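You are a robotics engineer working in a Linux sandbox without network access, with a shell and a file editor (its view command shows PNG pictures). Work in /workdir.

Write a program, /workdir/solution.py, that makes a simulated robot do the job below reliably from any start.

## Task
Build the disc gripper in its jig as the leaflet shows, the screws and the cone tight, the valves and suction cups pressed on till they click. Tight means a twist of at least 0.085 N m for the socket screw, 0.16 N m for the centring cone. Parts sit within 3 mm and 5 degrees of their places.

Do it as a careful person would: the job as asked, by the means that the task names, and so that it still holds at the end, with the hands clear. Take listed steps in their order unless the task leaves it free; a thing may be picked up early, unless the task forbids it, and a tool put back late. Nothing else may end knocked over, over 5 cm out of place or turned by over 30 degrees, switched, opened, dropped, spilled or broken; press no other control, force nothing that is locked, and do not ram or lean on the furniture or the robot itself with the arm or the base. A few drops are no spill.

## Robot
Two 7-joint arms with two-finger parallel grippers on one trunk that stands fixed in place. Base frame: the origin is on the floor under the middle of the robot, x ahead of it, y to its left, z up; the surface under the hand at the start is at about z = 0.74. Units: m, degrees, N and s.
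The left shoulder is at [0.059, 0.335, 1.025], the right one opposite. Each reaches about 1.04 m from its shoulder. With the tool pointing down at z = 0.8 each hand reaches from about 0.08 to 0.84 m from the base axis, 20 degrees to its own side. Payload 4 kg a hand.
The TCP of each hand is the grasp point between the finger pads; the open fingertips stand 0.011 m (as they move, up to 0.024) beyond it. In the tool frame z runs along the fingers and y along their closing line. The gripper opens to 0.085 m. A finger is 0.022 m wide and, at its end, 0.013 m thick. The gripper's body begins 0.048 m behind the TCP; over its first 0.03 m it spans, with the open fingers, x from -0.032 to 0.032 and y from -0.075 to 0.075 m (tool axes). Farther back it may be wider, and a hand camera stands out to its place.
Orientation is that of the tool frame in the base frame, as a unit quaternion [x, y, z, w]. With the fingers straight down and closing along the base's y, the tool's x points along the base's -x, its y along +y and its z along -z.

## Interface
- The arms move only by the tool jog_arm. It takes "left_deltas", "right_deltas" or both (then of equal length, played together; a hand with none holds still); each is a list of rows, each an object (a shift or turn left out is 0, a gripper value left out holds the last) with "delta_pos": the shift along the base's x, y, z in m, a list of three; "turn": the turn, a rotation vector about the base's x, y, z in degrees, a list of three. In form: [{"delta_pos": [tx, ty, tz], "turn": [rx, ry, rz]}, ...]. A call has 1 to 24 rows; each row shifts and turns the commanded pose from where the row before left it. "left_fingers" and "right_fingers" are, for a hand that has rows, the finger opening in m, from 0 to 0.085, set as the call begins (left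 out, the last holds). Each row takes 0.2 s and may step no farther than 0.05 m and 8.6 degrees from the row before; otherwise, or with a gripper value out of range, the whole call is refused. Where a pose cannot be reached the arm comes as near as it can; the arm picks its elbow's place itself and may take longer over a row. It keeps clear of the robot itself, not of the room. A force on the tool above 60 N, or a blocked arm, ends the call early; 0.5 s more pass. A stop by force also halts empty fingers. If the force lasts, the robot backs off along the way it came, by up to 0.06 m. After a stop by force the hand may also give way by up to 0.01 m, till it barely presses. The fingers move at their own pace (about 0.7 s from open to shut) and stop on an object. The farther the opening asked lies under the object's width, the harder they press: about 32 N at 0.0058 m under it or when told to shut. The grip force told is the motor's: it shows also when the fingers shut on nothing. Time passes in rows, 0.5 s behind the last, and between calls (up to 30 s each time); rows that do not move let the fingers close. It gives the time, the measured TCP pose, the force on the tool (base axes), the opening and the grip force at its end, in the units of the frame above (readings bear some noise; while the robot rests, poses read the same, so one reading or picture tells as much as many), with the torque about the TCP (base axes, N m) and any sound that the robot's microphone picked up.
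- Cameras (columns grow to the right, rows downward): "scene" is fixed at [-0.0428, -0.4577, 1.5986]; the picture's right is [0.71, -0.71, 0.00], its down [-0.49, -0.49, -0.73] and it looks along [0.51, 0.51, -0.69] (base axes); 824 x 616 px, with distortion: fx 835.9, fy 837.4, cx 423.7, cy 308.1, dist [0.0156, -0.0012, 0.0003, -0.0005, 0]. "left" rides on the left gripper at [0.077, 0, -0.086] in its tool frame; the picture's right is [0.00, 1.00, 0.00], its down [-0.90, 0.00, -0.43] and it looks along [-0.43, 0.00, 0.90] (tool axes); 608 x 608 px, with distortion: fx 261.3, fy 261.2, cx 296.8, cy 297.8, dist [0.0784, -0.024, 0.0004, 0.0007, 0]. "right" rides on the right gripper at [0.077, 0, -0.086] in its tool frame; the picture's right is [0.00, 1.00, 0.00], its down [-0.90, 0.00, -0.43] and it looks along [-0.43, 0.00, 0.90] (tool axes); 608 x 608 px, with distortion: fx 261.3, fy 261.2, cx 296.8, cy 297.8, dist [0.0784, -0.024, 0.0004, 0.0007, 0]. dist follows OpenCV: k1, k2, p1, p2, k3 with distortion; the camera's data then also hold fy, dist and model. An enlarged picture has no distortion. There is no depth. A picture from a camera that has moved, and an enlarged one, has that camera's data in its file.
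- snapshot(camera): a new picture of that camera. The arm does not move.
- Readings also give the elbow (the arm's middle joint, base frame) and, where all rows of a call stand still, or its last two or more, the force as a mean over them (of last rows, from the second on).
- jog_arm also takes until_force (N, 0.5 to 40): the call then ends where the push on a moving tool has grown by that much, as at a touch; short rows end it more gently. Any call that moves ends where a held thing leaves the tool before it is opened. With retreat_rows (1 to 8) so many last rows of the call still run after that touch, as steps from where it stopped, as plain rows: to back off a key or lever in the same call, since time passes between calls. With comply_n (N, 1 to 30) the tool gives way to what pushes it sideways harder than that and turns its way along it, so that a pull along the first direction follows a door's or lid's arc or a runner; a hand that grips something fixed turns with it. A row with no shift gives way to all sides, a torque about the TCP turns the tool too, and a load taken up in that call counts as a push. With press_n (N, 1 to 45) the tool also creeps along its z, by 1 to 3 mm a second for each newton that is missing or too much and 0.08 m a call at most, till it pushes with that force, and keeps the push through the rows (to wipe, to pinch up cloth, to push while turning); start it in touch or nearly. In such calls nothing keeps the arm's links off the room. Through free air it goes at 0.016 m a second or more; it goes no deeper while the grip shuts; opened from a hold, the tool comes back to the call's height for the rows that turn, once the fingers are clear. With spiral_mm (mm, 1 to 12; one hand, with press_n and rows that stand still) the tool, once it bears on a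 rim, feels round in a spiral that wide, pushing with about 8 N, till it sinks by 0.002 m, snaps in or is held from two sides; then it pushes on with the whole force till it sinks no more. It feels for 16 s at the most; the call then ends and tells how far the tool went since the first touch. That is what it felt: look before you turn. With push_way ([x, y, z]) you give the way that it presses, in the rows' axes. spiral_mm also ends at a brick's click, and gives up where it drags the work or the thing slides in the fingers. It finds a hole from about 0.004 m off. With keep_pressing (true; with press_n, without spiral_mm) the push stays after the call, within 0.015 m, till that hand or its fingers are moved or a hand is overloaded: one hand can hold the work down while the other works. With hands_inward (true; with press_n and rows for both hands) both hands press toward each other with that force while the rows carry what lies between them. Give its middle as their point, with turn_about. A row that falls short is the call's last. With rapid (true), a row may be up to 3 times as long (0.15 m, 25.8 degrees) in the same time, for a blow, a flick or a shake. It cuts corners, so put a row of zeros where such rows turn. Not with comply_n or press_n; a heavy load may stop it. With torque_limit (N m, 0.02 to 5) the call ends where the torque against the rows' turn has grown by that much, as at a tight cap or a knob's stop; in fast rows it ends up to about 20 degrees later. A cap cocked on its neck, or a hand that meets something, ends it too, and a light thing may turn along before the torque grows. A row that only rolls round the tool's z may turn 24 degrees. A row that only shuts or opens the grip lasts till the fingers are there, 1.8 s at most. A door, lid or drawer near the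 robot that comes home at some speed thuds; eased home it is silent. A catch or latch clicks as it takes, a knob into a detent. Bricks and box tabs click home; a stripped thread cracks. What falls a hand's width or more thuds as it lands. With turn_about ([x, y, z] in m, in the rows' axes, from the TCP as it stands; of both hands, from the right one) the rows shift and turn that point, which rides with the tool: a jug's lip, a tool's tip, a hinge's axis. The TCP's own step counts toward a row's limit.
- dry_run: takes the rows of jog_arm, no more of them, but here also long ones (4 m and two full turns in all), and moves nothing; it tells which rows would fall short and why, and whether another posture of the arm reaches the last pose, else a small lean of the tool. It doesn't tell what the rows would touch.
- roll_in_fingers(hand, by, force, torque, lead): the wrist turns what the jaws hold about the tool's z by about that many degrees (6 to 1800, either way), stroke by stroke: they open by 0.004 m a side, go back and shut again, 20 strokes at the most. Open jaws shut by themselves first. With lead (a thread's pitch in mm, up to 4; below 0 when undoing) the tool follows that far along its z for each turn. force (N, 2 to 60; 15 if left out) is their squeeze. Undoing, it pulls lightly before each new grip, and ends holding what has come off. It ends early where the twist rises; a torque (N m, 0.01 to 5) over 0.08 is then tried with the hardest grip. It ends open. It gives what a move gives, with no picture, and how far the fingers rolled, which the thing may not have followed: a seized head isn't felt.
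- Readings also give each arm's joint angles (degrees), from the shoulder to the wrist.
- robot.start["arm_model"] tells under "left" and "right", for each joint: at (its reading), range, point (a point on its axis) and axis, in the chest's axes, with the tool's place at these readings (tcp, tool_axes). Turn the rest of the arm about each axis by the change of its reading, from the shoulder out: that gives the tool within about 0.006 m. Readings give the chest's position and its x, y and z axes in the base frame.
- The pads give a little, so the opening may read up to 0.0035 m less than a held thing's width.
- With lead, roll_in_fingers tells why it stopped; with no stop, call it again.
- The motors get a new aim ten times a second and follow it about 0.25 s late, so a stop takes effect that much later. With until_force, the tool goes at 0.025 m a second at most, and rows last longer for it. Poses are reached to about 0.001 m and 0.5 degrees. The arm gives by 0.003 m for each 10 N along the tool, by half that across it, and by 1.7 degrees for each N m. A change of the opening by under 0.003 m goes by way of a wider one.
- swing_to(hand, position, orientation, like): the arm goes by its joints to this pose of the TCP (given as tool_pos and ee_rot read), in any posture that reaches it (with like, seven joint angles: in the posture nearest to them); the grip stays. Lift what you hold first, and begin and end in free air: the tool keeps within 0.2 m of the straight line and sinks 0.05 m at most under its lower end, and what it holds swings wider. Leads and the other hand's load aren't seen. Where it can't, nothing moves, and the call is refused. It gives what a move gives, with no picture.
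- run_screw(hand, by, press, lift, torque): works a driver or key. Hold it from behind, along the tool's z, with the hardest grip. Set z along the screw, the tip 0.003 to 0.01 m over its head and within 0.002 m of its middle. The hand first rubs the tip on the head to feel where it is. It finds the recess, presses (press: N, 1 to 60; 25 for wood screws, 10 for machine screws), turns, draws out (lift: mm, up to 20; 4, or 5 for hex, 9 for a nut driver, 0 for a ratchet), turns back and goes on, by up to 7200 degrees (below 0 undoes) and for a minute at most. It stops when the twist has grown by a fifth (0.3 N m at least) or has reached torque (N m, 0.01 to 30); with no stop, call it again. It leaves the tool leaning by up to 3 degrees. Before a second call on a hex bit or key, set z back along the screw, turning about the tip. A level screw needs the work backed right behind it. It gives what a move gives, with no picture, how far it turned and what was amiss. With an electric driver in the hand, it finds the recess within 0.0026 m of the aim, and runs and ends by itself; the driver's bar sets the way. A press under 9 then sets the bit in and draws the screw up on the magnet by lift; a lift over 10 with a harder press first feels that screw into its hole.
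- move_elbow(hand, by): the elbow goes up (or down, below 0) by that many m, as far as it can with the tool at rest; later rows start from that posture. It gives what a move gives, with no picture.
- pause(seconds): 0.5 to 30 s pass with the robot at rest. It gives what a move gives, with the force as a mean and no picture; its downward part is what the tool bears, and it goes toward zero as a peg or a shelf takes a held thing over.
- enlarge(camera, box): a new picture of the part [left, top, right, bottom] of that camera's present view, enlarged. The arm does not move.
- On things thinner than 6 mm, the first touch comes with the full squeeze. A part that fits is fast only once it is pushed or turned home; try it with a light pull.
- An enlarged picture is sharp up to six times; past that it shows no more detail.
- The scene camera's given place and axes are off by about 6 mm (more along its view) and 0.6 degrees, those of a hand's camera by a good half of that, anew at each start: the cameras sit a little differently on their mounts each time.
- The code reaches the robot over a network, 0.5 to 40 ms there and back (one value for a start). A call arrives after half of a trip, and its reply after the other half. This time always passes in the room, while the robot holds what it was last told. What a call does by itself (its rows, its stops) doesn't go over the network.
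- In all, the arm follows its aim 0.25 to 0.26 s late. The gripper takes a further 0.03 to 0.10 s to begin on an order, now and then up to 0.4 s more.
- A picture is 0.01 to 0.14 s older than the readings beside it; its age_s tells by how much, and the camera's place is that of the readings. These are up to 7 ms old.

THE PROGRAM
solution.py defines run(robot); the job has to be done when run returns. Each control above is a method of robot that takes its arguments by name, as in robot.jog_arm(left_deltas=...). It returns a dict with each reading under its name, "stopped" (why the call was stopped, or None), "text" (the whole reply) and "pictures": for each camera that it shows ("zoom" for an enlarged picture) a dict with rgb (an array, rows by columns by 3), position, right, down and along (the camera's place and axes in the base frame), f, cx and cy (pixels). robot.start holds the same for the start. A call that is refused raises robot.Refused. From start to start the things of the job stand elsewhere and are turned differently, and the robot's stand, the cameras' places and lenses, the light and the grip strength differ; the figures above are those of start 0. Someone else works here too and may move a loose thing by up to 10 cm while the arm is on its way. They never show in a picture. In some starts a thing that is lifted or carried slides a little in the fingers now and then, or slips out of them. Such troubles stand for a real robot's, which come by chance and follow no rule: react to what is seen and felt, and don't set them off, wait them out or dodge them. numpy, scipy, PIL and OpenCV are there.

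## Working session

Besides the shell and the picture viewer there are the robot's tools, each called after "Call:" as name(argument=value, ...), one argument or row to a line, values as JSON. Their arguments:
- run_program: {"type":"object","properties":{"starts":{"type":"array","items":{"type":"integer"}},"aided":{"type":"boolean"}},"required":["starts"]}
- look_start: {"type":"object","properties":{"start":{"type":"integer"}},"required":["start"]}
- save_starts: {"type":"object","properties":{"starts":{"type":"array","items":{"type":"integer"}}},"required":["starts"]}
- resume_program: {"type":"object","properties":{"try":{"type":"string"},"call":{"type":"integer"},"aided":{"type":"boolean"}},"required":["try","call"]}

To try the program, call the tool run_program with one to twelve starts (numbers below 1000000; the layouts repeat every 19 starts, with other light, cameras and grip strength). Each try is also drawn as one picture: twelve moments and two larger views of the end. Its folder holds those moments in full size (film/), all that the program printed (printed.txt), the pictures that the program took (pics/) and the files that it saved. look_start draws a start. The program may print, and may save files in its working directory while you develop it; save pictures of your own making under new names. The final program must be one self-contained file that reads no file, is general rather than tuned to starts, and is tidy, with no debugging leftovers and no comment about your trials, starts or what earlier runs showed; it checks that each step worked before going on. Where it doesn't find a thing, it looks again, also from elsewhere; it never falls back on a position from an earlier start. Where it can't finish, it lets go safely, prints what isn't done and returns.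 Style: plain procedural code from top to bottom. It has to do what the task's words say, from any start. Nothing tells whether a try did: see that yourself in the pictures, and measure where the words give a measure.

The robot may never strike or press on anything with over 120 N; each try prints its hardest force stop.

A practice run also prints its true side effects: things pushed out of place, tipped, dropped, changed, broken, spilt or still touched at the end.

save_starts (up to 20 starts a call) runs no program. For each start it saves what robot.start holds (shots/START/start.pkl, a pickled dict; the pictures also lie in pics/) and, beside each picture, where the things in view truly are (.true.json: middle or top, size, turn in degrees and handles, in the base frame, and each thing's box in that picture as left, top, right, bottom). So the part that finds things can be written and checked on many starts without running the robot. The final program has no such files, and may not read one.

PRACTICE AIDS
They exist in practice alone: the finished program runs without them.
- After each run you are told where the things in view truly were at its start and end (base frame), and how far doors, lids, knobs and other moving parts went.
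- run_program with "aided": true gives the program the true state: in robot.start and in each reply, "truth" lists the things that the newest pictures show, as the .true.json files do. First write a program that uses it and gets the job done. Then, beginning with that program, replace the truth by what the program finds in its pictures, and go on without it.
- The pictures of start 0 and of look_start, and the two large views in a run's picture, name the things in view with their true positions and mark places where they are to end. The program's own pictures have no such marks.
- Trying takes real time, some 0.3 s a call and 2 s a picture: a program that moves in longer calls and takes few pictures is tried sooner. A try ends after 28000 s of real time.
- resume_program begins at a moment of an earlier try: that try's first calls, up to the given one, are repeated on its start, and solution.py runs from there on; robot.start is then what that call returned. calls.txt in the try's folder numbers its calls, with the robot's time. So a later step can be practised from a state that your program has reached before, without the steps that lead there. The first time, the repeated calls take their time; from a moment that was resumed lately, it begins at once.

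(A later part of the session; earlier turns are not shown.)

```bash
cd /workdir && cat off.py dp.py d_log.py lib.py rep.py mk.sh ed.py tr.sh
```

```text
import sys,re,glob,numpy as np
nums=lambda s:[float(x) for x in re.findall(r'-?\d+\.?\d*(?:e-?\d+)?',s)]
D={}
for r in sum([sorted(glob.glob(f'runs/{a}*')) for a in sys.argv[1:]],[]):
    try: T=open(r+'/trace.txt').read().split('\n')
    except: continue
    cur=None
    for i,l in enumerate(T):
        w=l.split()
        if w[:1]==['grip']: cur=w[1]; G=nums(l)[1:7]; zt=None; went=None; M=[]
        if not cur: continue
        if w[:2]==['measure','plate']: M.append(nums(l)[1:10])
        if l.startswith('#') and 'until_force' in l and zt is None: zt=nums(l[l.index('}'):])[2]; yaw=float(re.search(r' y(-?\d+) ',l).group(1)); side=w[2]
        if 'spiral' in l and 'first touch' in l: went=np.array(nums(l[l.index('first touch'):])[:3])*1e3
        if w[:1]==['depth'] and zt is not None:
            a=np.radians(yaw); X=-np.array([np.cos(a),np.sin(a)]); Y=np.array([-np.sin(a),np.cos(a)])
            rim=went is not None and went[2]<-3.5
            o=went[:2] if rim else np.zeros(2)
            D.setdefault(cur,[]).append((G[2],G[1],zt,rim,o@X,o@Y,M[-1][8] if M else 0,int(r[5:8])*1000+int(r[14:]),side=='l')); cur=None
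for k in ('screw','valve','cup'):
    A=np.array(D[k]); R=A[A[:,3]>0]; print(k,len(A),'rim',len(R),'g',A[:,0].mean().round(1),A[:,0].std().round(1),'| rim off mean',R[:,4:6].mean(0).round(1),'sd',R[:,4:6].std(0).round(1))
    for nm,c in (('x',4),('y',5)):
        F=np.c_[np.ones(len(A)),A[:,0],A[:,1],A[:,6]-803]; b,res=np.linalg.lstsq(F,A[:,c],rcond=None)[:2]; se=np.sqrt(res[0]/len(A)*np.diag(np.linalg.inv(F.T@F)))
        print('  ',nm,'= 1,gz,gy,platez',b.round(2),'+-',se.round(2))
    print('   touch z vs g',np.polyfit(R[:,0],R[:,2],1).round(2),R[:,2].std().round(1))
    print('  ',*[f"{a[0]:.0f}:{a[4]:.1f},{a[5]:.1f}" for a in R[np.argsort(R[:,0])]])
from scipy.optimize import minimize
from scipy.stats import norm
for k in ('screw','valve','cup'):
    A=np.array(D[k]); A=A[A[:,0]<3.5]; rim=A[:,3]>0
    def nll(p):
        a,b,s,c,sw=p[0],p[1],abs(p[2]),abs(p[3]),abs(p[4]); m=a+b*A[:,0]; X=np.arange(-8,8,.1)+.05
        P=norm.pdf(X[None],m[:,None],s)*.1; inside=1/(1+np.exp((np.abs(X)-c)/.25))
        like=np.where(rim,(P*(1-inside)*norm.pdf(A[:,4,None],X[None],sw)).sum(1),(P*inside).sum(1))
        return -np.log(like+.003).sum()
    r=minimize(nll,[0,-.3,1,1,1.2],method='Nelder-Mead',options=dict(maxiter=3000)); print(k,'a,b,sigma,capture,went noise',r.x.round(2),round(r.fun,1))
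    for b in (0,-.3,-.6):
        q=minimize(lambda p:nll([p[0],b,*p[1:]]),[0,1,1,1.2],method='Nelder-Mead'); print('    b',b,q.x.round(2),round(q.fun,1))
# dp.py KIND RUNprefix.. : first touch depth / spiral / final depth
import sys,re,glob
nums=lambda s:[float(x) for x in re.findall(r'-?\d+\.?\d*(?:e-?\d+)?',s)]
k=sys.argv[1]
for r in sum([sorted(glob.glob(f'runs/{a}*')) for a in sys.argv[2:]],[]):
    try: T=open(r+'/trace.txt').read().split('\n')
    except: continue
    o=[];cur=None
    for i,l in enumerate(T):
        w=l.split()
        if w[:1]==['grip']: cur=w[1]; g=nums(l)[3]; first=None
        if cur!=k: continue
        if l.startswith('#') and 'until_force' in l and first is None: first=nums(l[l.index('}'):])[2]; zt=first; sp=''
        if l.startswith('#'): z=nums(l[l.index('['):])[2]
        if 'spiral' in l: sp='S'
        if w[:1]==['depth'] and first is not None:
            d=nums(l)[2]
            if first!='x': o.append(f"| g{g:+.1f} z{zt:.0f} t{d+zt-z:+.1f}"+(f" S{d:+.1f}" if sp else '')); first='x'
            else: o.append(f"P{d:+.1f}")
        if 'TROUBLE' in l: o.append('!'+w[-1])
    if o: print(r[5:8],r[14:],*o)


import pickle, time, traceback
np.set_printoptions(precision=2, suppress=True, linewidth=200)
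LOG=[]; TR=open('trace.txt','w'); NC=[0]; LAST={}; FITS=[]
def note(*a): print(*a,file=TR,flush=True)
STATE=None
def keep(tag,view,**k):
    ok,j=cv2.imencode('.jpg',view['rgb'],[1,95])
    LOG.append(dict(tag=tag,jpg=j,view={a:view[a] for a in('f','centre','pose')},**k)); return len(LOG)-1
def mm6(d): return np.round(np.array(d)*[1e3,1e3,1e3,1,1,1],1)
def wrapped(f):
    inner=globals()[f.__name__[1:]]; globals()[f.__name__[1:]]=lambda *a,**k:f(inner,*a,**k)
@wrapped
def _command(inner,job,hand,control,moves=True,/,**a):
    try: return inner(job,hand,control,moves,**a)
    finally:
        r=job.reply; h=hand.side; NC[0]+=1
        ex=[l for l in r['text'].split('\n') if not l.startswith(('left_','right_','chest','t:','left joints','right joints'))]
        ex=[l.replace('the force on the tool changed by as much as was asked; the commanded pose now lies on the row\'s line, as far along as the tool got','TOUCH') for l in ex]
        op={k:(round(v,4) if isinstance(v,float) else v) for k,v in a.items() if 'deltas' not in k and k not in('hand','push_way','press','lift','by','lead')}
        note(f"#{NC[0]} {r['t']} {h[0]} {control[:4]}",op or '',np.round((tip_of(hand) if hand.part and hand.part.kind.name=='key' else hand.pose[:3,3])*1000,1),f"y{tool_yaw(hand,hand.pose):.0f}",'e',np.round((np.array(r[h+'_tool_pos'])-hand.pose[:3,3])*1e3,1),'F',r[h+'_force'],'T',r[h+'_wrist_torque'],'J',np.round(r[h+'_joint angles']).astype(int).tolist(),'E',r[h+'_elbow'][2],'o',r[h+'_opening'],r[h+'_grasp_force'],ex or '')
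@wrapped
def _enlarged(inner,*a): NC[0]+=1; LAST['view']=inner(*a); LAST['first']=LAST.get('first') or LAST['view']; return LAST['view']
@wrapped
def _see_handle(inner,job,hand):
    r=inner(job,hand); note('  handle',keep('handle',LAST['view'],pose=hand.grip,kind='key'),hand.grip[:3,3]*1e3,'' if r else 'UNSEEN'); return r
@wrapped
def _refine(inner,view,drawing,pose,*a,**k):
    r=inner(view,drawing,pose,*a,**k); FITS.append(r); del FITS[:-20]; LAST.update(view=view,pose=r[0],share=r[1],others=a[1] if len(a)>1 else ()); return r
@wrapped
def _measure(inner,job,hand,thing,*a,**k):
    p=thing.pose; FITS.clear(); r=inner(job,hand,thing,*a,**k); n=thing.kind.name
    LAST['pose'],LAST['share']=max(FITS,key=lambda f:f[1])
    note('  measure',n,keep('m '+n,LAST['view'],pose=LAST['pose'],kind=n,guess=p,hand=hand.pose,opening=hand.opening,things=[(t.kind.name,t.pose) for t in job.things if t is not thing]),mm6(difference(LAST['pose'],p)),(thing.pose[:3,3]*1e3).round(1),round(LAST['share'],2),'' if r else 'UNSEEN'); return r
@wrapped
def _measure_grip(inner,job,hand,*a,**k):
    p=hand.grip; FITS.clear(); r=inner(job,hand,*a,**k); n=hand.part.kind.name
    LAST['pose'],LAST['share']=max(FITS,key=lambda f:f[1])
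    note('  grip',n,keep('g '+n,LAST['view'],pose=LAST['pose'],kind=n,guess=p,opening=hand.opening),mm6(difference(hand.grip,p)),(LAST['pose'][:3,3]*1e3).round(1),round(LAST['share'],2),'' if r else 'UNSEEN'); return r
@wrapped
def _see_tip(inner,hand,view,reach):
    FITS.clear()
    try: return inner(hand,view,reach)
    finally:
        p,s=max(FITS,key=lambda f:f[1]); note('  tip',keep('tip',view,pose=p,kind='key'),hand.grip[:3,3]*1e3,round(s,2))
@wrapped
def _aim_key(inner,job,hand,screw):
    p=screw.pose
    try: return inner(job,hand,screw)
    finally: note('  head',keep('head',LAST['view'],pose=screw.pose,kind='key'),mm6(difference(screw.pose,p)),(head_of(screw)*1e3).round(1),round(max(f[1] for f in FITS[-9:]),2))
@wrapped
def _take_stock(inner,job,hand,closely):
    b=list(job.things); t0=time.process_time(); LAST['first']=None; r=inner(job,hand,closely); f=lambda ts:[(t.kind.name,*(t.pose[:3,3]*1e3).round().astype(int).tolist(),round(lean_of(t.pose))) for t in ts]
    note('  scan',keep('scan',LAST['first'],things=[(t.kind.name,t.pose,t.mounted) for t in b],hand=hand.pose,opening=hand.opening),round(time.process_time()-t0,1),'+',f([t for t in job.things if t not in b]),'-',f([t for t in b if t not in job.things]),'cut',len(r)); return r
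@wrapped
def _fit_anyhow(inner,job,view,thing,levels):
    t0=time.process_time(); r=inner(job,view,thing,levels); p=r[0].pose; n=thing.kind.name
    note('  anyhow',n,keep('a '+n,view,pose=p,kind=n,guess=thing.pose,levels=levels,hands=[(h.pose,h.opening) for h in job.hands],things=[(t.kind.name,t.pose,t.mounted) for t in job.things if t is not thing]),(middle_of(r[0])*1e3).round(1),'tilt',round(lean_of(p)),'head',round(np.degrees(np.arctan2(p[1,2],p[0,2]))),'lv',round(r[0].level,3),'area',round(r[1]),round(time.process_time()-t0,1)); return r
@wrapped
def _best_hold(inner,job,part):
    t0=time.process_time(); r=inner(job,part); note('=h',part.kind.name,round(lean_of(part.pose)),r and (r.hand.side,round(float(r.room)*1e3,1),round(float(np.degrees(np.arcsin(r.grasp[2,0])))),'left',round(r.left),'w',round(r.width*1e3,1)),round(time.process_time()-t0,1)); return r
@wrapped
def _far_wall(inner,g):
    r=inner(g); LOG.append(dict(tag='ground',ground=np.packbits(g),wall=r)); return r
@wrapped
def _plan(inner,job,parts,*a):
    t0=time.process_time(); r=inner(job,parts,*a); note('==',parts[0].kind.name,r and (r.hand.side,round(float(r.room)*1e3,1),round(float(r.room)*1e3,1),round(180-lean_of(r.grasp))),round(time.process_time()-t0,1)); return r
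@wrapped
def _line_up(inner,*a):
    r=inner(*a); LAST['rel']=r[1]; return r
def depth(hand): note('  depth',mm6(difference(hand.pose,LAST['rel'])))
@wrapped
def _lower(inner,job,hand,rel):
    try: inner(job,hand,rel)
    finally: depth(hand)
@wrapped
def _press_home(inner,job,hand):
    try: inner(job,hand)
    finally: depth(hand)
Trouble.__init__=lambda s,m:(Exception.__init__(s,m),note('!! TROUBLE',m))[0]
@wrapped
def _calibrate(inner,job,h): r=inner(job,h); note('  calib',r,round(LAST['share'],2),mm6(difference(h.mount,CAMERA_MOUNT))); return r
_run=run
def run(robot):
    try: _run(robot)
    finally: pickle.dump(LOG,open('log.pkl','wb'))

CK={}
def checkpoint(job,name):
    ix=lambda t:None if t is None else job.things.index(t)
    CK[name]=pickle.dumps(dict(NC=NC[0],wall=job.wall,ground=job.ground,things=[(t.kind.name,t.pose,t.level,t.mounted,t.racked,t.doubtful) for t in job.things],hands=[{**vars(h),'part':ix(h.part)} for h in job.hands])); note('CHECKPOINT',name,NC[0]); pickle.dump(CK,open('ck.pkl','wb'))
def restore(job):
    import base64,zlib
    d=pickle.loads(zlib.decompress(base64.b64decode(STATE))); NC[0]=d['NC']; job.wall,job.ground=d['wall'],d['ground']; job.things=[Thing(KINDS[a[0]],*a[1:]) for a in d['things']]
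    job.hands=[SimpleNamespace(**{**h,'part':None if h['part'] is None else job.things[h['part']]}) for h in d['hands']]
@wrapped
def _tighten(inner,job,*a):
    if 'key' not in CK: checkpoint(job,'key')
    return inner(job,*a)
@wrapped
def _fill(inner,job,name,*a):
    checkpoint(job,name); return inner(job,name,*a)
import pickle,sys,time,glob
from PIL import Image
for f in "p_head.py p_draw.py p_parts.py p_fit.py p_arm.py p_plan.py p_scan.py p_job.py".split(): exec(open(f).read())
exec(open('dv.py').read().split("exec(open(f).read())\n")[1])
def vw(e): return dict(e['view'],rgb=cv2.imdecode(e['jpg'],1))
def job_at(L,i):
    e=L[i]; g=[x for x in L if x['tag']=='ground'][0]
    hs=[SimpleNamespace(side=s,sign=n,shoulder=np.array([.06,.33*n,1.025]),mount=CAMERA_MOUNT,pose=p,opening=o,part=None,grip=None,width=0,missed=[]) for (s,n),(p,o) in zip((('left',1),('right',-1)),e['hands'])]
    j=SimpleNamespace(things=[Thing(KINDS[n],p,mounted=m) for n,p,m in e['things']],hands=hs,wall=g['wall'],ground=np.unpackbits(g['ground']).reshape(BENCH.shape[:2])>0,mishaps=0,duds=[],dice=np.random.default_rng(0))
    return j
# rep.py RUN... : anomalies of whole runs
import sys,re,glob
nums=lambda s:[float(x) for x in re.findall(r'-?\d+\.?\d*(?:e-?\d+)?',s)]
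for r in sum([sorted(glob.glob(f'runs/{a}*')) for a in sys.argv[1:]],[]):
    try: T=open(r+'/trace.txt').read().split('\n')
    except: continue
    o=[]; t=0; cur=''; strokes=miss=0; low={}; scans=0
    for i,l in enumerate(T):
        w=l.split()
        if l.startswith('#'):
            t=w[1]; c=w[0]
            if 'spiral' in l: o.append('spiral')
            if 'torque_limit' in l and 'torque_limit' not in T[i-1]: strokes+=1
            if ' swin ' in l: o.append(f'SWING{c}')
            m=re.search(r"heard: ([^']*)",l)
            if m and m.group(1)!='snap': o.append(f'HEARD({m.group(1)}){c}')
            if 'out of reach' in l: o.append(f'OOR{c}')
            m=re.search(r"press_n': (\d+)",l)
            if m and int(m.group(1))>20: o.append('p'+m.group(1))
        elif l.startswith('=='):
            n=nums(l); s=f"|{w[1]}" if w[1]!=cur else '|'; cur=w[1]
            o.append(s+(f"({w[2][2]},room {n[0]},{n[1]},lean {n[2]:.0f})" if len(n)>3 and (min(n[:2])<2 or n[2]) else ' None' if len(n)<3 else ''))
        elif w[:1] in(['measure'],['grip']):
            n=nums(l); k=w[0][0]+w[1]; low[k]=min(low.get(k,9),n[-1])
            if 'UNSEEN' in l or max(map(abs,n[1:4]))>(3 if w[0]=='measure' else 1.8) or w[0]=='grip' and max(map(abs,n[4:7]))>4: o.append(f"{k}:{n[0]:.0f}{n[1:7] if w[0]=='grip' else n[1:4]}{n[-1]}{' UNSEEN' if 'UNSEEN' in l else ''}".replace(' ','').replace('UNSEEN',' UNSEEN'))
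        elif w[:1]==['head']: miss+=1; low['head']=min(low.get('head',9),nums(l)[-1])
        elif w[:1]==['tip']: low['tip']=min(low.get('tip',9),nums(l)[-1]); tipz=nums(l)[3]
        elif w[:1]==['handle'] and ('UNSEEN' in l or abs(nums(l)[3]-101)>4): o.append(l.strip().replace(' ','_'))
        elif w[:1]==['scan']: scans+=1
        elif w[:1]==['calib'] and 'False' in l: o.append(l)
        elif w[:1]==['anyhow'] or l.startswith('=h'): o.append('<'+' '.join(w).replace('anyhow ','').replace('[ ','[')+'>')
        elif 'TROUBLE' in l: o.append(f'\n  !!{c} {t} {l[11:]}')
    print(r[5:],f't={t} scans {scans} strokes {strokes}/{miss}',' '.join(o)); print('   low:',*[f'{k}={v}' for k,v in low.items() if v<.66])
#!/bin/bash
# mk.sh [extra files] : dev build ; mk.sh final : final build
F="p_head.py p_draw.py p_parts.py p_fit.py p_arm.py p_plan.py p_scan.py p_job.py"
if [ "$1" = final ]; then cat $F > solution.py; else cat $F d_log.py "$@" > solution.py; fi
if [ "$1" = final ]; then python3 lint.py f; else python3 lint.py; fi
def sub(f,a,b,n=1):
    s=open(f).read(); assert a in s,(f,a); assert n==0 or s.count(a)==n,(f,a,s.count(a)); open(f,'w').write(s.replace(a,b))
def between(f,a,b,new):
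    s=open(f).read(); i=s.index(a); j=s.index(b,i) if b else len(s); open(f,'w').write(s[:i]+new+s[j:])
#!/bin/bash
# tr.sh RUN 'sed range' : compact trace
sed -n "$2p" runs/$1/trace.txt | sed -E "s/ e \[[^]]*\]//; s/ jog_ / /; s/ (J) \[([^]]*)\] E ([^ ]*)/${J:+ J[\2] E\3}/; s/'(left|right)_fingers': /f/; s/'//g; s/until_force: /uf/; s/  +/ /g; s/\[ /[/g; s/stopped in row [0-9]+ \((left|right) hand\): //; s/the commanded pose is now the measured one//; s/the (left|right) tool went since the first touch/went/" | if [ -z "$3" ]; then sed -E 's/ T \[[^]]*\]//'; else cat; fi | cut -c1-${W:-200}
```

```bash
cd /workdir && sed -n 365,395p p_job.py; cat p_plan.py; ls runs | tail -30
```

```text
    if hand.part.kind.name == "key" and put_key_back(job, hand):
        return
    release = release_on_bench(job, hand)
    travel(job, hand, shifted(release, UP * 0.025))
    move(job, hand, shifted(release, -UP * 0.006), step=0.002, until_force=4)
    forget(job, let_go(job, hand, release @ hand.grip))


def shift_part(job, part):
    """Makes one move toward having the part stand on a free spot. If it is hemmed in, a neighbour goes first."""
    for thing in [part] + neighbours(job, part, 0.05):
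        choice = plan(job, [thing], free_spots(job, thing)[:3], LEANS) or best_hold(job, thing)
        if choice:
            pick(job, choice)
            empty_hands(job)
            return look_again(job)
    raise lost(job, part, "lies where no hand can get at it")


def empty_hands(job):
    for hand in job.hands:
        if hand.part:
            put_down(job, hand)


def stands_badly(job, part):
    """Whether the part has fallen over, lies on the work, or stands where the finished work would shut it in."""
    if part.level > TABLE or not is_standing(part):
        return True
    kind, work = part.kind, finished_work(job)
    if kind.name in ("block", "plate") or np.linalg.norm(work - part.pose[:3, 3], axis=1).min() > 0.12:


# ---------------------------------------------------------------- keeping clear of things

def fingertip(opening):
    """How far the fingertips stand beyond the TCP."""
    return (24 - 13 * (min(opening, 0.085) / 0.085) ** 2.8) * MM


def hand_boxes(opening):
    """The hand as boxes that reach up without end: x from, x to, half the width, lowest z (tool frame)."""
    half = opening / MM / 2
    return MM * np.array([(-11, 11, half + 13, fingertip(opening) / MM), (-11, 11, half + 17, 0),
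                          (-20, 20, half + 33, -16), (-20, 20, 77, -34), (-32, 32, 77, -46), (-57, 101, 22, -76),
                          (-38, 38, 77, -76), (-57, 84, 48, -135)])


def hand_shapes(opening):
    """The hand as a drawing, for what it hides from its camera."""
    half = opening / MM / 2
    sides = [(22, half, half + 7, -16, fingertip(opening) / MM), (22, half + 7, half + 18, -40, fingertip(opening) / MM - 7),
             (36, half + 8, half + 36, -45, -14), (40, 0.5 * half + 2, 77, -100, -32)]
    return [prism(oblong(40, 80), -100, -46)] + [
        prism(oblong(size, outer - inner, (0, side * (inner + outer) / 2)), bottom, top)
        for size, inner, outer, bottom, top in sides for side in (-1, 1)]


def pad_height(pose, opening):
    """The height of the pads' lowest corner."""
    return transform(pose, [(x, 0, fingertip(opening)) for x in (-0.011, 0.011)])[:, 2].min()


def obstacles(job, *left_out):
    left_out = [*left_out, *(hand.part for hand in job.hands)]
    return np.vstack([job.wall] + [transform(thing.pose, thing.kind.points) for thing in job.things if thing not in left_out])


def apart_from(points, kind, pose):
    """The points, less those of the pin or the hole that a part in this pose sits on."""
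    return points[np.linalg.norm(points[:, :2] - pose[:2, 3], axis=1) > min(kind.radius, 0.03) + 0.001]


def surroundings(job, part):
    """What a hand must keep clear of when it takes the part."""
    points = obstacles(job, part)
    points = points[points[:, 2] > part.level + 0.002]
    return apart_from(points, part.kind, part.pose) if part.level > TABLE else points


def clearance(points, pose, opening, part=None, grip=None):
    """The least distance from the hand, and the part in it, to the points."""
    local = transform(inverse(pose), points[np.abs(points[:, :2] - pose[:2, 3]).max(1) < 0.25])
    boxes = hand_boxes(opening)
    if part is not None:
        x, y, z = transform(grip, part.kind.points).T
        boxes = np.vstack([boxes, (x.min(), x.max(), np.abs(y).max(), z.max())])
    x, y, z = local.T[:, :, None]
    gaps = np.stack([np.maximum(boxes[:, 0] - x, x - boxes[:, 1]), np.abs(y) - boxes[:, 2], z - boxes[:, 3]])
    return (np.linalg.norm(np.maximum(gaps, 0), axis=0) + np.minimum(gaps.max(0), 0)).min(initial=0.05)


def in_sight(points, pose, point):
    """Whether the camera of a hand in this pose has a free view of the point."""
    line = transform(pose, CAMERA_MOUNT[:3, 3]) - point
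    along = (points - point) @ unit(line)
    aside = np.linalg.norm(points - point - along[:, None] * unit(line), axis=1)
    return not np.any((along > 0.03) & (along < np.linalg.norm(line)) & (aside < 0.013))


def within_reach(hand, *poses):
    """Whether the arm's joints allow the poses, clear of the trunk and of the other arm."""
    def allowed(pose):
        wrist = wrist_of(pose)
        return ((0.27 if lean_of(pose) > 150 else 0.33) < stretch(hand, pose) < ARM_LENGTH
                and lean_of(pose) > 121 and pose[2, 0] > -0.66
                and abs(wrist_roll(hand, pose)) < 152 and wrist_bend(hand, pose) < 106
                and wrist[0] > 0.2 and np.hypot(wrist[0] - 0.2, wrist[1] + 0.4 * hand.sign) > 0.25
                and all((np.abs(difference(pose, other)) > [0.03] * 3 + [20] * 3).any() for other in hand.missed))

    return all(allowed(pose) for pose in poses)


def backed_off(pose, distance=HOVER):
    """The pose drawn back from its work: straight up, or along the fingers if they lean far."""
    return shifted(pose, distance * (UP if lean_of(pose) > 150 else -pose[:3, 2]))


def drawn_in(hand, pose, x_limit):
    """The pose, brought toward the shoulder till it is within reach and no farther ahead than x_limit."""
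    inward = unit((hand.shoulder - pose[:3, 3]) * [1, 1, 0]) * 0.005
    for _ in range(60):
        if stretch(hand, pose) > ARM_LENGTH or pose[0, 3] > x_limit:
            pose = shifted(pose, inward)
    return pose


def route(job, hand, target, opening):
    """Corners of a low path to the target that passes over all that stands on the bench."""
    points = obstacles(job)
    carried = transform(hand.grip, hand.part.kind.points) if hand.part else np.zeros((1, 3))
    lowest = TABLE + 0.06 + max(fingertip(0), *(-(carried @ pose[2, :3]).min() for pose in (hand.pose, target)))
    best = (-np.inf, None)
    for height in lowest + np.arange(0, 0.2, 0.012):
        for x_limit in (np.inf, job.wall[:, 0].min(initial=9) - 0.13):
            ends = [at_height(pose, max(height, pose[2, 3])) for pose in (hand.pose, target)]
            corners = [drawn_in(hand, ends[0], np.inf), drawn_in(hand, ends[0], x_limit),
                       drawn_in(hand, ends[1], x_limit), drawn_in(hand, ends[1], np.inf)]
            room = np.inf
            for start, end in zip(corners, corners[1:]):
                count = int(np.linalg.norm(end[:3, 3] - start[:3, 3]) / 0.02
                            + abs(tool_yaw(hand, end) - tool_yaw(hand, start)) / 12) + 2
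                for pose in poses_between(hand, start, end, np.linspace(0, 1, count)):
                    room = min(room, clearance(points, pose, opening, hand.part, hand.grip))
            if room > best[0] + 0.002:
                best = (room, corners + [target])
            if best[0] > 0.012:
                return best[1]
    return best[1]


def has_strayed(job, hand):
    """Whether shoulder or wrist have gone through their straight poses, and so work near the ends of their travel."""
    joints = job.reply[hand.side + "_joint angles"]
    return joints[1] < -15 or abs(joints[2]) > 80 or joints[5] < 0 and lean_of(hand.pose) > 150


def restore_posture(job, hand):
    """Brings the arm back to its usual posture, in free air."""
    high = at_height(hand.pose, max(hand.pose[2, 3], 1.02))
    move(job, hand, drawn_in(hand, at_height(hand.pose, max(hand.pose[2, 3], 0.92)), np.inf), drawn_in(hand, high, 0.45))
    usual = [-5, 20, -30, 95, 10, 70, 120] if hand.side == "left" else [-30, 25, -55, 95, 22, 72, 150]
    for x, y, z, yaw in ((0.45, 0.3, 1.05, 30), (0.5, 0.1, 1.1, 160), (0.45, 0.5, 1.15, 100)):
        pose = tool_pose([x, y * hand.sign, z], yaw * hand.sign)
        try:
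            return command(job, hand, "swing_to", hand=hand.side, position=pose[:3, 3].tolist(),
                           orientation=Rotation.from_matrix(pose[:3, :3]).as_quat().tolist(), like=usual)
        except Refusal:
            move(job, hand, pose)


def travel(job, hand, target, fingers=None):
    """Takes the hand to the target, after the other hand has made room."""
    for other in job.hands:
        if other is not hand and np.linalg.norm(other.pose[:3, 3] - parked(other)[:3, 3]) > 0.02 \
                and np.abs(parked(hand) - target).max() > 1e-6:
            travel(job, other, parked(other))
    for attempt in range(2):
        if attempt or hand.part is None and has_strayed(job, hand):
            restore_posture(job, hand)
        opening = hand.opening if fingers is None else max(hand.opening, fingers)
        corners = route(job, hand, target, opening)
        if fingers is not None and clearance(obstacles(job), hand.pose, opening) < 0.005:
            move(job, hand, corners[0], rest=0)
        move(job, hand, *corners, fingers=fingers, step=0.025 if hand.part else 0.04)
        miss = difference(hand.pose, target)
        awkward = not attempt and hand.part is None and target[2, 3] < 0.97 and has_strayed(job, hand)
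        if np.linalg.norm(miss[:3]) < 0.006 and np.linalg.norm(miss[3:]) < 1.5 and not awkward:
            return
    hand.missed.append(target)
    raise Trouble(f"the {hand.side} arm does not reach {target[:3, 3].round(3)}")


def parked(hand):
    return tool_pose([0.4, 0.53 * hand.sign, 0.98], 75 * hand.sign)
036_start77
036_start78
036_start79
036_start80
037_start0
037_start1
037_start2
037_start3
037_start4
037_start5
037_start6
037_start7
038_start11
038_start13
038_start16
038_start3
038_start4
038_start9
039_start81
039_start82
039_start83
039_start84
039_start85
039_start86
039_start87
039_start88
039_start89
039_start90
039_start91
039_start92
```

```bash
cd /workdir && python3 off.py 036 039; python3 dp.py cup 036 039; python3 dp.py valve 036 039 ; python3 dp.py screw 036 039
```

```text
screw 40 rim 17 g -0.8 1.6 | rim off mean [-1.9  0.1] sd [2.5 2.6]
   x = 1,gz,gy,platez [-1.24 -0.58  0.2  -0.26] +- [0.29 0.16 0.4  0.26]
   y = 1,gz,gy,platez [-0.1  -0.24  0.26 -0.08] +- [0.29 0.16 0.41 0.26]
   touch z vs g [1.0000e-01 8.4591e+02] 1.1
   -4:-3.7,-1.5 -4:2.6,1.7 -4:3.6,3.6 -2:2.1,2.9 -1:-4.7,4.0 -1:-0.9,-2.4 -1:-4.8,-2.6 -0:-2.3,-1.1 -0:-2.2,-1.1 0:-0.9,2.7 0:-2.4,4.5 1:-3.5,-2.4 1:-0.1,-0.8 1:-3.6,-2.2 2:-3.8,-4.0 2:-3.1,1.3 4:-4.4,-0.4
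valve 70 rim 28 g 0.6 1.5 | rim off mean [ 0.3 -0.1] sd [2.4 1.3]
   x = 1,gz,gy,platez [ 0.17 -0.06 -2.26 -0.04] +- [0.2  0.12 2.65 0.19]
   y = 1,gz,gy,platez [ 0.04 -0.11 -3.41  0.07] +- [0.11 0.06 1.44 0.1 ]
   touch z vs g [1.2000e-01 8.4782e+02] 0.9
   -3:2.8,0.6 -2:0.4,-0.3 -2:0.8,-1.1 -1:1.2,-0.1 -1:0.3,-1.3 -1:5.0,2.3 -1:0.9,1.3 -0:-5.6,-3.0 -0:0.0,-0.3 -0:1.5,1.6 -0:-3.9,1.3 0:1.0,-0.6 1:-0.1,-0.1 1:1.9,-1.4 1:-1.8,2.6 1:-1.2,-1.0 1:-0.2,-0.2 1:-0.0,0.4 2:2.1,-1.6 2:0.7,2.5 2:0.4,0.0 2:0.0,-0.3 3:-3.2,-0.8 3:-1.3,-1.2 3:0.5,0.2 3:6.6,0.7 4:-1.6,-0.9 5:0.7,-2.0
cup 70 rim 16 g -0.7 1.7 | rim off mean [-1.1  0. ] sd [2.7 1.1]
   x = 1,gz,gy,platez [-0.13  0.11 -0.91  0.08] +- [0.17 0.09 0.65 0.19]
   y = 1,gz,gy,platez [0.04 0.06 0.02 0.01] +- [0.07 0.04 0.27 0.08]
   touch z vs g [2.3000e-01 8.6858e+02] 1.5
   -4:-1.0,0.7 -4:-2.1,-2.4 -2:-0.5,-2.3 -2:-3.5,-0.6 -1:-3.8,0.2 -1:6.1,1.6 -1:0.3,0.6 -1:-1.3,0.1 -1:-4.2,0.6 -0:-3.0,1.6 0:-1.6,-1.0 1:-2.2,0.6 1:-2.3,0.7 2:0.1,-1.1 2:-2.2,0.5 4:4.0,0.6
screw a,b,sigma,capture,went noise [-1.43 -1.03  0.77  1.69  0.78] 52.1
    b 0 [-0.9   1.76  1.79  1.02] 59.8
    b -0.3 [-1.15  1.54  1.73  1.07] 56.6
    b -0.6 [-1.3   1.22  1.66  1.14] 54.4
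valve a,b,sigma,capture,went noise [ 0.24 -0.29  0.47  0.71  0.97] 95.8
    b 0 [0.24 0.49 0.65 0.93] 99.1
    b -0.3 [0.24 0.47 0.71 0.97] 95.8
    b -0.6 [0.36 0.68 1.04 1.29] 99.4
cup a,b,sigma,capture,went noise [-1.95  0.   -0.    2.38  1.34] -2142.1
    b 0 [-1.78  0.25  2.2   1.29] 62.7
    b -0.3 [-1.09  0.98  1.86  1.28] 65.3
    b -0.6 [-0.96  1.    1.89  2.07] 68.8
036 75 | g-2.9 z861 t+3.0 S+1.2 P+1.2 | g+0.5 z867 t+4.4 S-3.4 P-11.0 | g+0.5 z860 t-1.9 P-4.6 | g-1.9 z862 t+1.0 P-3.1
036 76 | g-0.9 z870 t+8.9 S-3.7 P-3.7 | g-2.8 z862 t+1.9 P-1.3 | g+0.1 z869 t+6.9 S-2.1 P-9.1 | g-1.4 z860 t-1.4 P-6.4
036 77 | g-1.3 z869 t+10.1 S+0.9 P+0.9 | g-0.0 z862 t+0.3 P-5.0 | g-0.6 z862 t-0.5 P-3.2 | g-1.2 z861 t+1.0 P-3.0
036 78 | g-2.5 z862 t+1.5 P-1.6 | g+1.2 z867 t+4.5 S-2.5 P-6.2 | g-0.8 z860 t+0.1 P-1.6 | g-1.3 z860 t+0.0 P-13.9
036 79 | g-2.4 z870 t+11.5 S+0.0 P-6.9 | g-0.4 z862 t+0.9 P-2.9 | g-2.1 z868 t+8.5 S-2.3 !home P-19.2 | g+0.2 z867 t+4.6 S-1.3 P-1.3 | g-0.4 z861 t+0.9 P-4.2
036 80 | g+1.7 z862 t-0.7 P-9.9 | g-2.4 z859 t+0.8 P-2.1 | g-1.1 z870 t+9.4 S-2.2 P-5.4 | g-0.8 z863 t+0.2 P-3.8
039 81 | g-0.3 z867 t+5.5 S-3.8 P-3.8 | g+0.1 z861 t-0.5 P-2.6 | g-2.2 z862 t+0.6 P-9.3 | g-0.4 z867 t+4.5 S-2.4 P-2.4
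039 83 | g+3.7 z872 t+5.0 S-8.9 !home P-35.1 | g-1.8 z867 t+7.1 S-0.3 P-0.3 | g+2.3 z867 t+3.0 S-5.0 P-7.2 | g-1.3 z868 t+8.0 S-2.7 P-41.7 !was | g+1.2 z860 t-4.0 P-5.8
039 84 | g-0.9 z867 t+6.9 S-0.3 P-0.3 | g+0.7 z868 t+5.4 S-4.1 P-4.1 | g-1.7 z862 t+2.1 P-1.7 | g+1.9 z861 t-4.0 P-18.9
039 85 | g-0.8 z866 t+5.2 S-3.8 P-3.8 | g+2.5 z866 t+3.4 S-3.1 P-3.1 | g-0.5 z861 t-1.5 P-3.4 | g+5.1 z871 t+2.2 P-12.6
039 86 | g-3.1 z861 t+0.2 P-12.1 | g-3.0 z860 t+0.5 P-0.9 | g-0.4 z867 t+6.1 S-3.1 P-3.1 | g-1.0 z859 t-1.7 P-8.6
039 87 | g-3.0 z866 t+5.3 S-2.3 P-2.3 | g-4.1 z868 t+11.0 S-0.4 P-3.5 | g-2.4 z863 t+1.8 P-4.3 | g+0.0 z866 t+4.5 S-4.5 P-4.5
039 88 | g-0.4 z862 t+1.0 P-3.7 | g+0.0 z867 t+4.8 S-3.1 P-3.1 | g-2.6 z862 t+2.1 P-0.3 | g-1.0 z862 t+0.5 P-1.6
039 89 | g-1.0 z866 t+3.2 S-5.6 P-5.6 | g+1.9 z871 t+6.0 S-7.3 P-7.3 | g+0.4 z859 t-4.0 P-10.0 | g-0.3 z863 t+0.7 P-1.2
039 90 | g-2.9 z867 t+7.3 S+0.6 P+0.6 | g-1.1 z859 t-4.0 P-6.4 | g-0.3 z862 t-0.3 P-5.4 | g-3.9 z868 t+10.1 S-2.4 P-7.2
039 91 | g-0.9 z862 t-0.1 P-11.3 | g-0.3 z862 t-0.7 P-7.3 | g-0.6 z862 t-1.0 P-4.4 | g-0.8 z867 t+6.2 S-1.9 P-2.7
039 92 | g-1.4 z862 t+0.6 P-2.9 | g-1.5 z861 t+0.4 P-2.5 | g+0.9 z863 t+0.5 P-3.7 | g+0.7 z858 t-4.0 P-5.8
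036 75 | g+4.7 z849 t+4.3 S-3.9 P-3.9 !seen | g+1.0 z841 t+0.7 P-1.4 | g-0.2 z848 t+8.0 S-2.5 P-2.7 !was | g-0.6 z840 t+1.3 P-1.1
036 76 | g+3.4 z849 t+5.5 S-5.0 !home P-8.7 | g-2.0 z840 t+0.6 P-3.3 | g+1.5 z848 t+6.2 S-2.8 P-2.8 | g+0.2 z840 t-2.1 P-6.4 | g+1.2 z838 t-4.0 P-3.6
036 77 | g-0.6 z848 t+9.5 S+0.3 P-0.9 | g-1.2 z840 t+2.1 P+0.7 | g+0.6 z847 t+7.4 S+0.8 P-2.5 | g+1.8 z838 t-4.0 P-4.1
036 78 | g-0.9 z847 t+8.7 S+0.3 P+0.3 | g-1.8 z848 t+10.7 S+3.0 P+3.0 | g-0.5 z848 t+9.9 S+0.2 !home P-3.5 | g+2.5 z842 t+0.1 P-1.6 | g+3.1 z846 t+2.7 P-5.6
036 79 | g+0.7 z849 t+9.1 S-0.9 P-0.9 | g+0.3 z846 t+4.8 S-1.8 P-1.8 | g-0.5 z848 t+9.3 S+0.4 P-0.9 | g-1.1 z847 t+8.3 S+1.7 P+0.2
036 80 | g+0.8 z848 t+6.3 S-2.0 P-2.0 | g+0.8 z841 t+0.0 P-2.4 | g+2.0 z846 t+3.6 S-1.4 P-4.3 | g-0.6 z843 t+3.3 S+1.5 P+1.5
039 81 | g-1.6 z848 t+10.8 S+3.4 P+3.0 | g+1.1 z847 t+5.9 S-2.0 P-2.0 | g+1.1 z842 t+0.2 P-2.8 | g+0.9 z843 t+0.8 P-3.2
039 83 | g-0.0 z847 t+7.7 S+0.1 P+0.1 | g-2.6 z849 t+9.0 S+0.4 P-6.2 | g-0.9 z840 t-0.9 P-3.4 | g+1.6 z841 t-0.2 P-2.4
039 84 | g+1.2 z848 t+6.5 S-1.6 P-3.2 | g-0.2 z841 t+1.2 P-0.8 | g+1.3 z842 t-1.1 P-3.8 | g+1.2 z841 t+0.0 P-1.5
039 85 | g+3.1 z847 t+4.9 S-1.9 P-5.5 | g+2.9 z848 t+4.3 S-2.3 P-2.3 | g-1.2 z841 t+2.1 P-0.1 | g+1.3 z847 t+4.2 S-1.9 P-1.9
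039 86 | g+3.2 z848 t+5.2 S-3.2 P-3.2 | g+1.1 z841 t-2.4 P-6.5 | g+2.5 z847 t+5.2 S-3.0 P-3.0 | g-0.0 z841 t+0.3 P-0.5
039 87 | g+0.5 z842 t+0.2 P-3.9 | g-1.0 z846 t+7.0 S-0.1 P-0.1 | g-1.5 z839 t-1.0 P-2.5 | g+3.0 z849 t+4.1 S-4.8 P-8.3
039 88 | g+1.2 z845 t+4.5 S-1.0 P-1.0 | g-0.2 z839 t-1.2 P-4.7 | g-0.5 z847 t+9.0 S+2.5 P+0.9 | g+1.2 z846 t+5.5 S+0.1 P-2.6
039 89 | g-0.6 z848 t+9.1 S+2.1 P+1.3 | g+0.3 z847 t+6.4 S-0.6 P-2.2 | g+0.2 z846 t+7.9 S+2.3 P+2.3 | g+1.3 z847 t+5.6 S-1.4 P-2.2
039 90 | g+1.4 z841 t+0.3 P-2.7 | g+1.6 z848 t+6.7 S-3.1 P-3.1 | g+4.4 z849 t+3.3 S-6.5 P-6.5 | g+0.3 z843 t+1.4 P-2.2
039 91 | g+0.6 z841 t+0.3 P-2.4 | g+1.0 z841 t-0.4 P-1.9 | g-0.5 z846 t+6.5 S-0.7 P-0.7 !fingers | g-0.8 z842 t+2.0 P-0.3
039 92 | g+0.4 z842 t+0.8 P-1.5 | g-1.6 z840 t+0.3 P-2.6 | g+2.1 z847 t+5.4 S-0.9 P-3.3 | g+0.4 z841 t+0.4 P-3.0
036 75 | g+0.7 z836 t-0.6 S-2.2 | g-0.1 z837 t-0.2 S-1.1 P-4.0
036 76 | g-0.8 z835 t-1.7 S-2.5 | g-0.7 z846 t+6.8 S-2.6 P-4.0
036 77 | g-1.7 z835 t+0.9 S+1.2 | g-2.1 z837 t+1.4 S+1.8 P-4.0
036 78 | g-1.5 z836 t+1.5 S+1.4 | g-1.8 z837 t+1.2 S+1.3 P-4.0
036 79 | g-3.7 z846 t+14.5 S+3.4 | g-0.9 z836 t-0.3 S+0.9 !fingers !fingers P-4.0
036 80 | g+4.3 z846 t+5.4 S-3.8 !in | g-3.7 z845 t+12.7 S+4.7 | g-0.9 z833 t-4.1 S-1.9 P+2.1
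039 81 | g-1.1 z835 t-1.1 S-2.2 | g+0.1 z847 t+9.9 S-2.0 P-4.0
039 82 | g+1.4 z844 t+7.0 S-1.8 | g-0.3 z844 t+6.9 S-0.3 !seen !seen !seen !seen !seen !seen !seen !seen !seen !seen !seen !seen !seen !seen !seen !seen !seen !seen !seen !seen P-4.0
039 83 | g+0.0 z844 t+6.7 S-3.4 | g-2.1 z836 t-0.8 S-1.2 !fingers P-4.0
039 84 | g-0.0 z835 t-1.5 S-1.4 | g+1.7 z846 t+6.7 S-2.9 !fingers !fingers P-4.0 !grip P-4.0
039 85 !in | g-4.3 z845 t+13.3 S+5.0 | g+1.7 z847 t+9.2 S-3.8 !in | g-1.3 z848 t+11.7 S+4.1 !fingers | g+0.9 z835 t-4.0 S-3.6 !fingers !fingers P-4.1 !grip P-3.9
039 86 | g-0.9 z845 t+9.2 S-0.3 | g+0.7 z847 t+8.5 S-1.8 P-4.0
039 87 !fingers | g+0.4 z835 t-0.3 S-0.3 | g+0.5 z846 t+7.0 S-3.1 !put !it !it !it !it !it !it !it !it !it !it !it !it !it !it !it !it !it !fingers | g-2.7 z837 t+1.7 S-1.5 !fingers !fingers P-4.0
039 88 | g-3.1 z834 t+0.2 S+1.6 | g-1.0 z836 t-1.1 S+0.0 P-4.0
039 89 | g-1.4 z836 t-0.8 S-1.3 | g-0.5 z846 t+5.9 S-3.2 P-3.9
039 90 !fingers | g+0.9 z846 t+9.6 S-1.5 | g-1.9 z838 t+1.7 S+1.2 P-1.1
039 91 | g-1.2 z836 t-0.4 S-1.5 | g-1.2 z837 t-0.2 S+0.8 P-4.0
039 92 | g-0.6 z847 t+12.5 S+3.0 | g-2.1 z846 t+9.8 S-0.8 P-4.0
```

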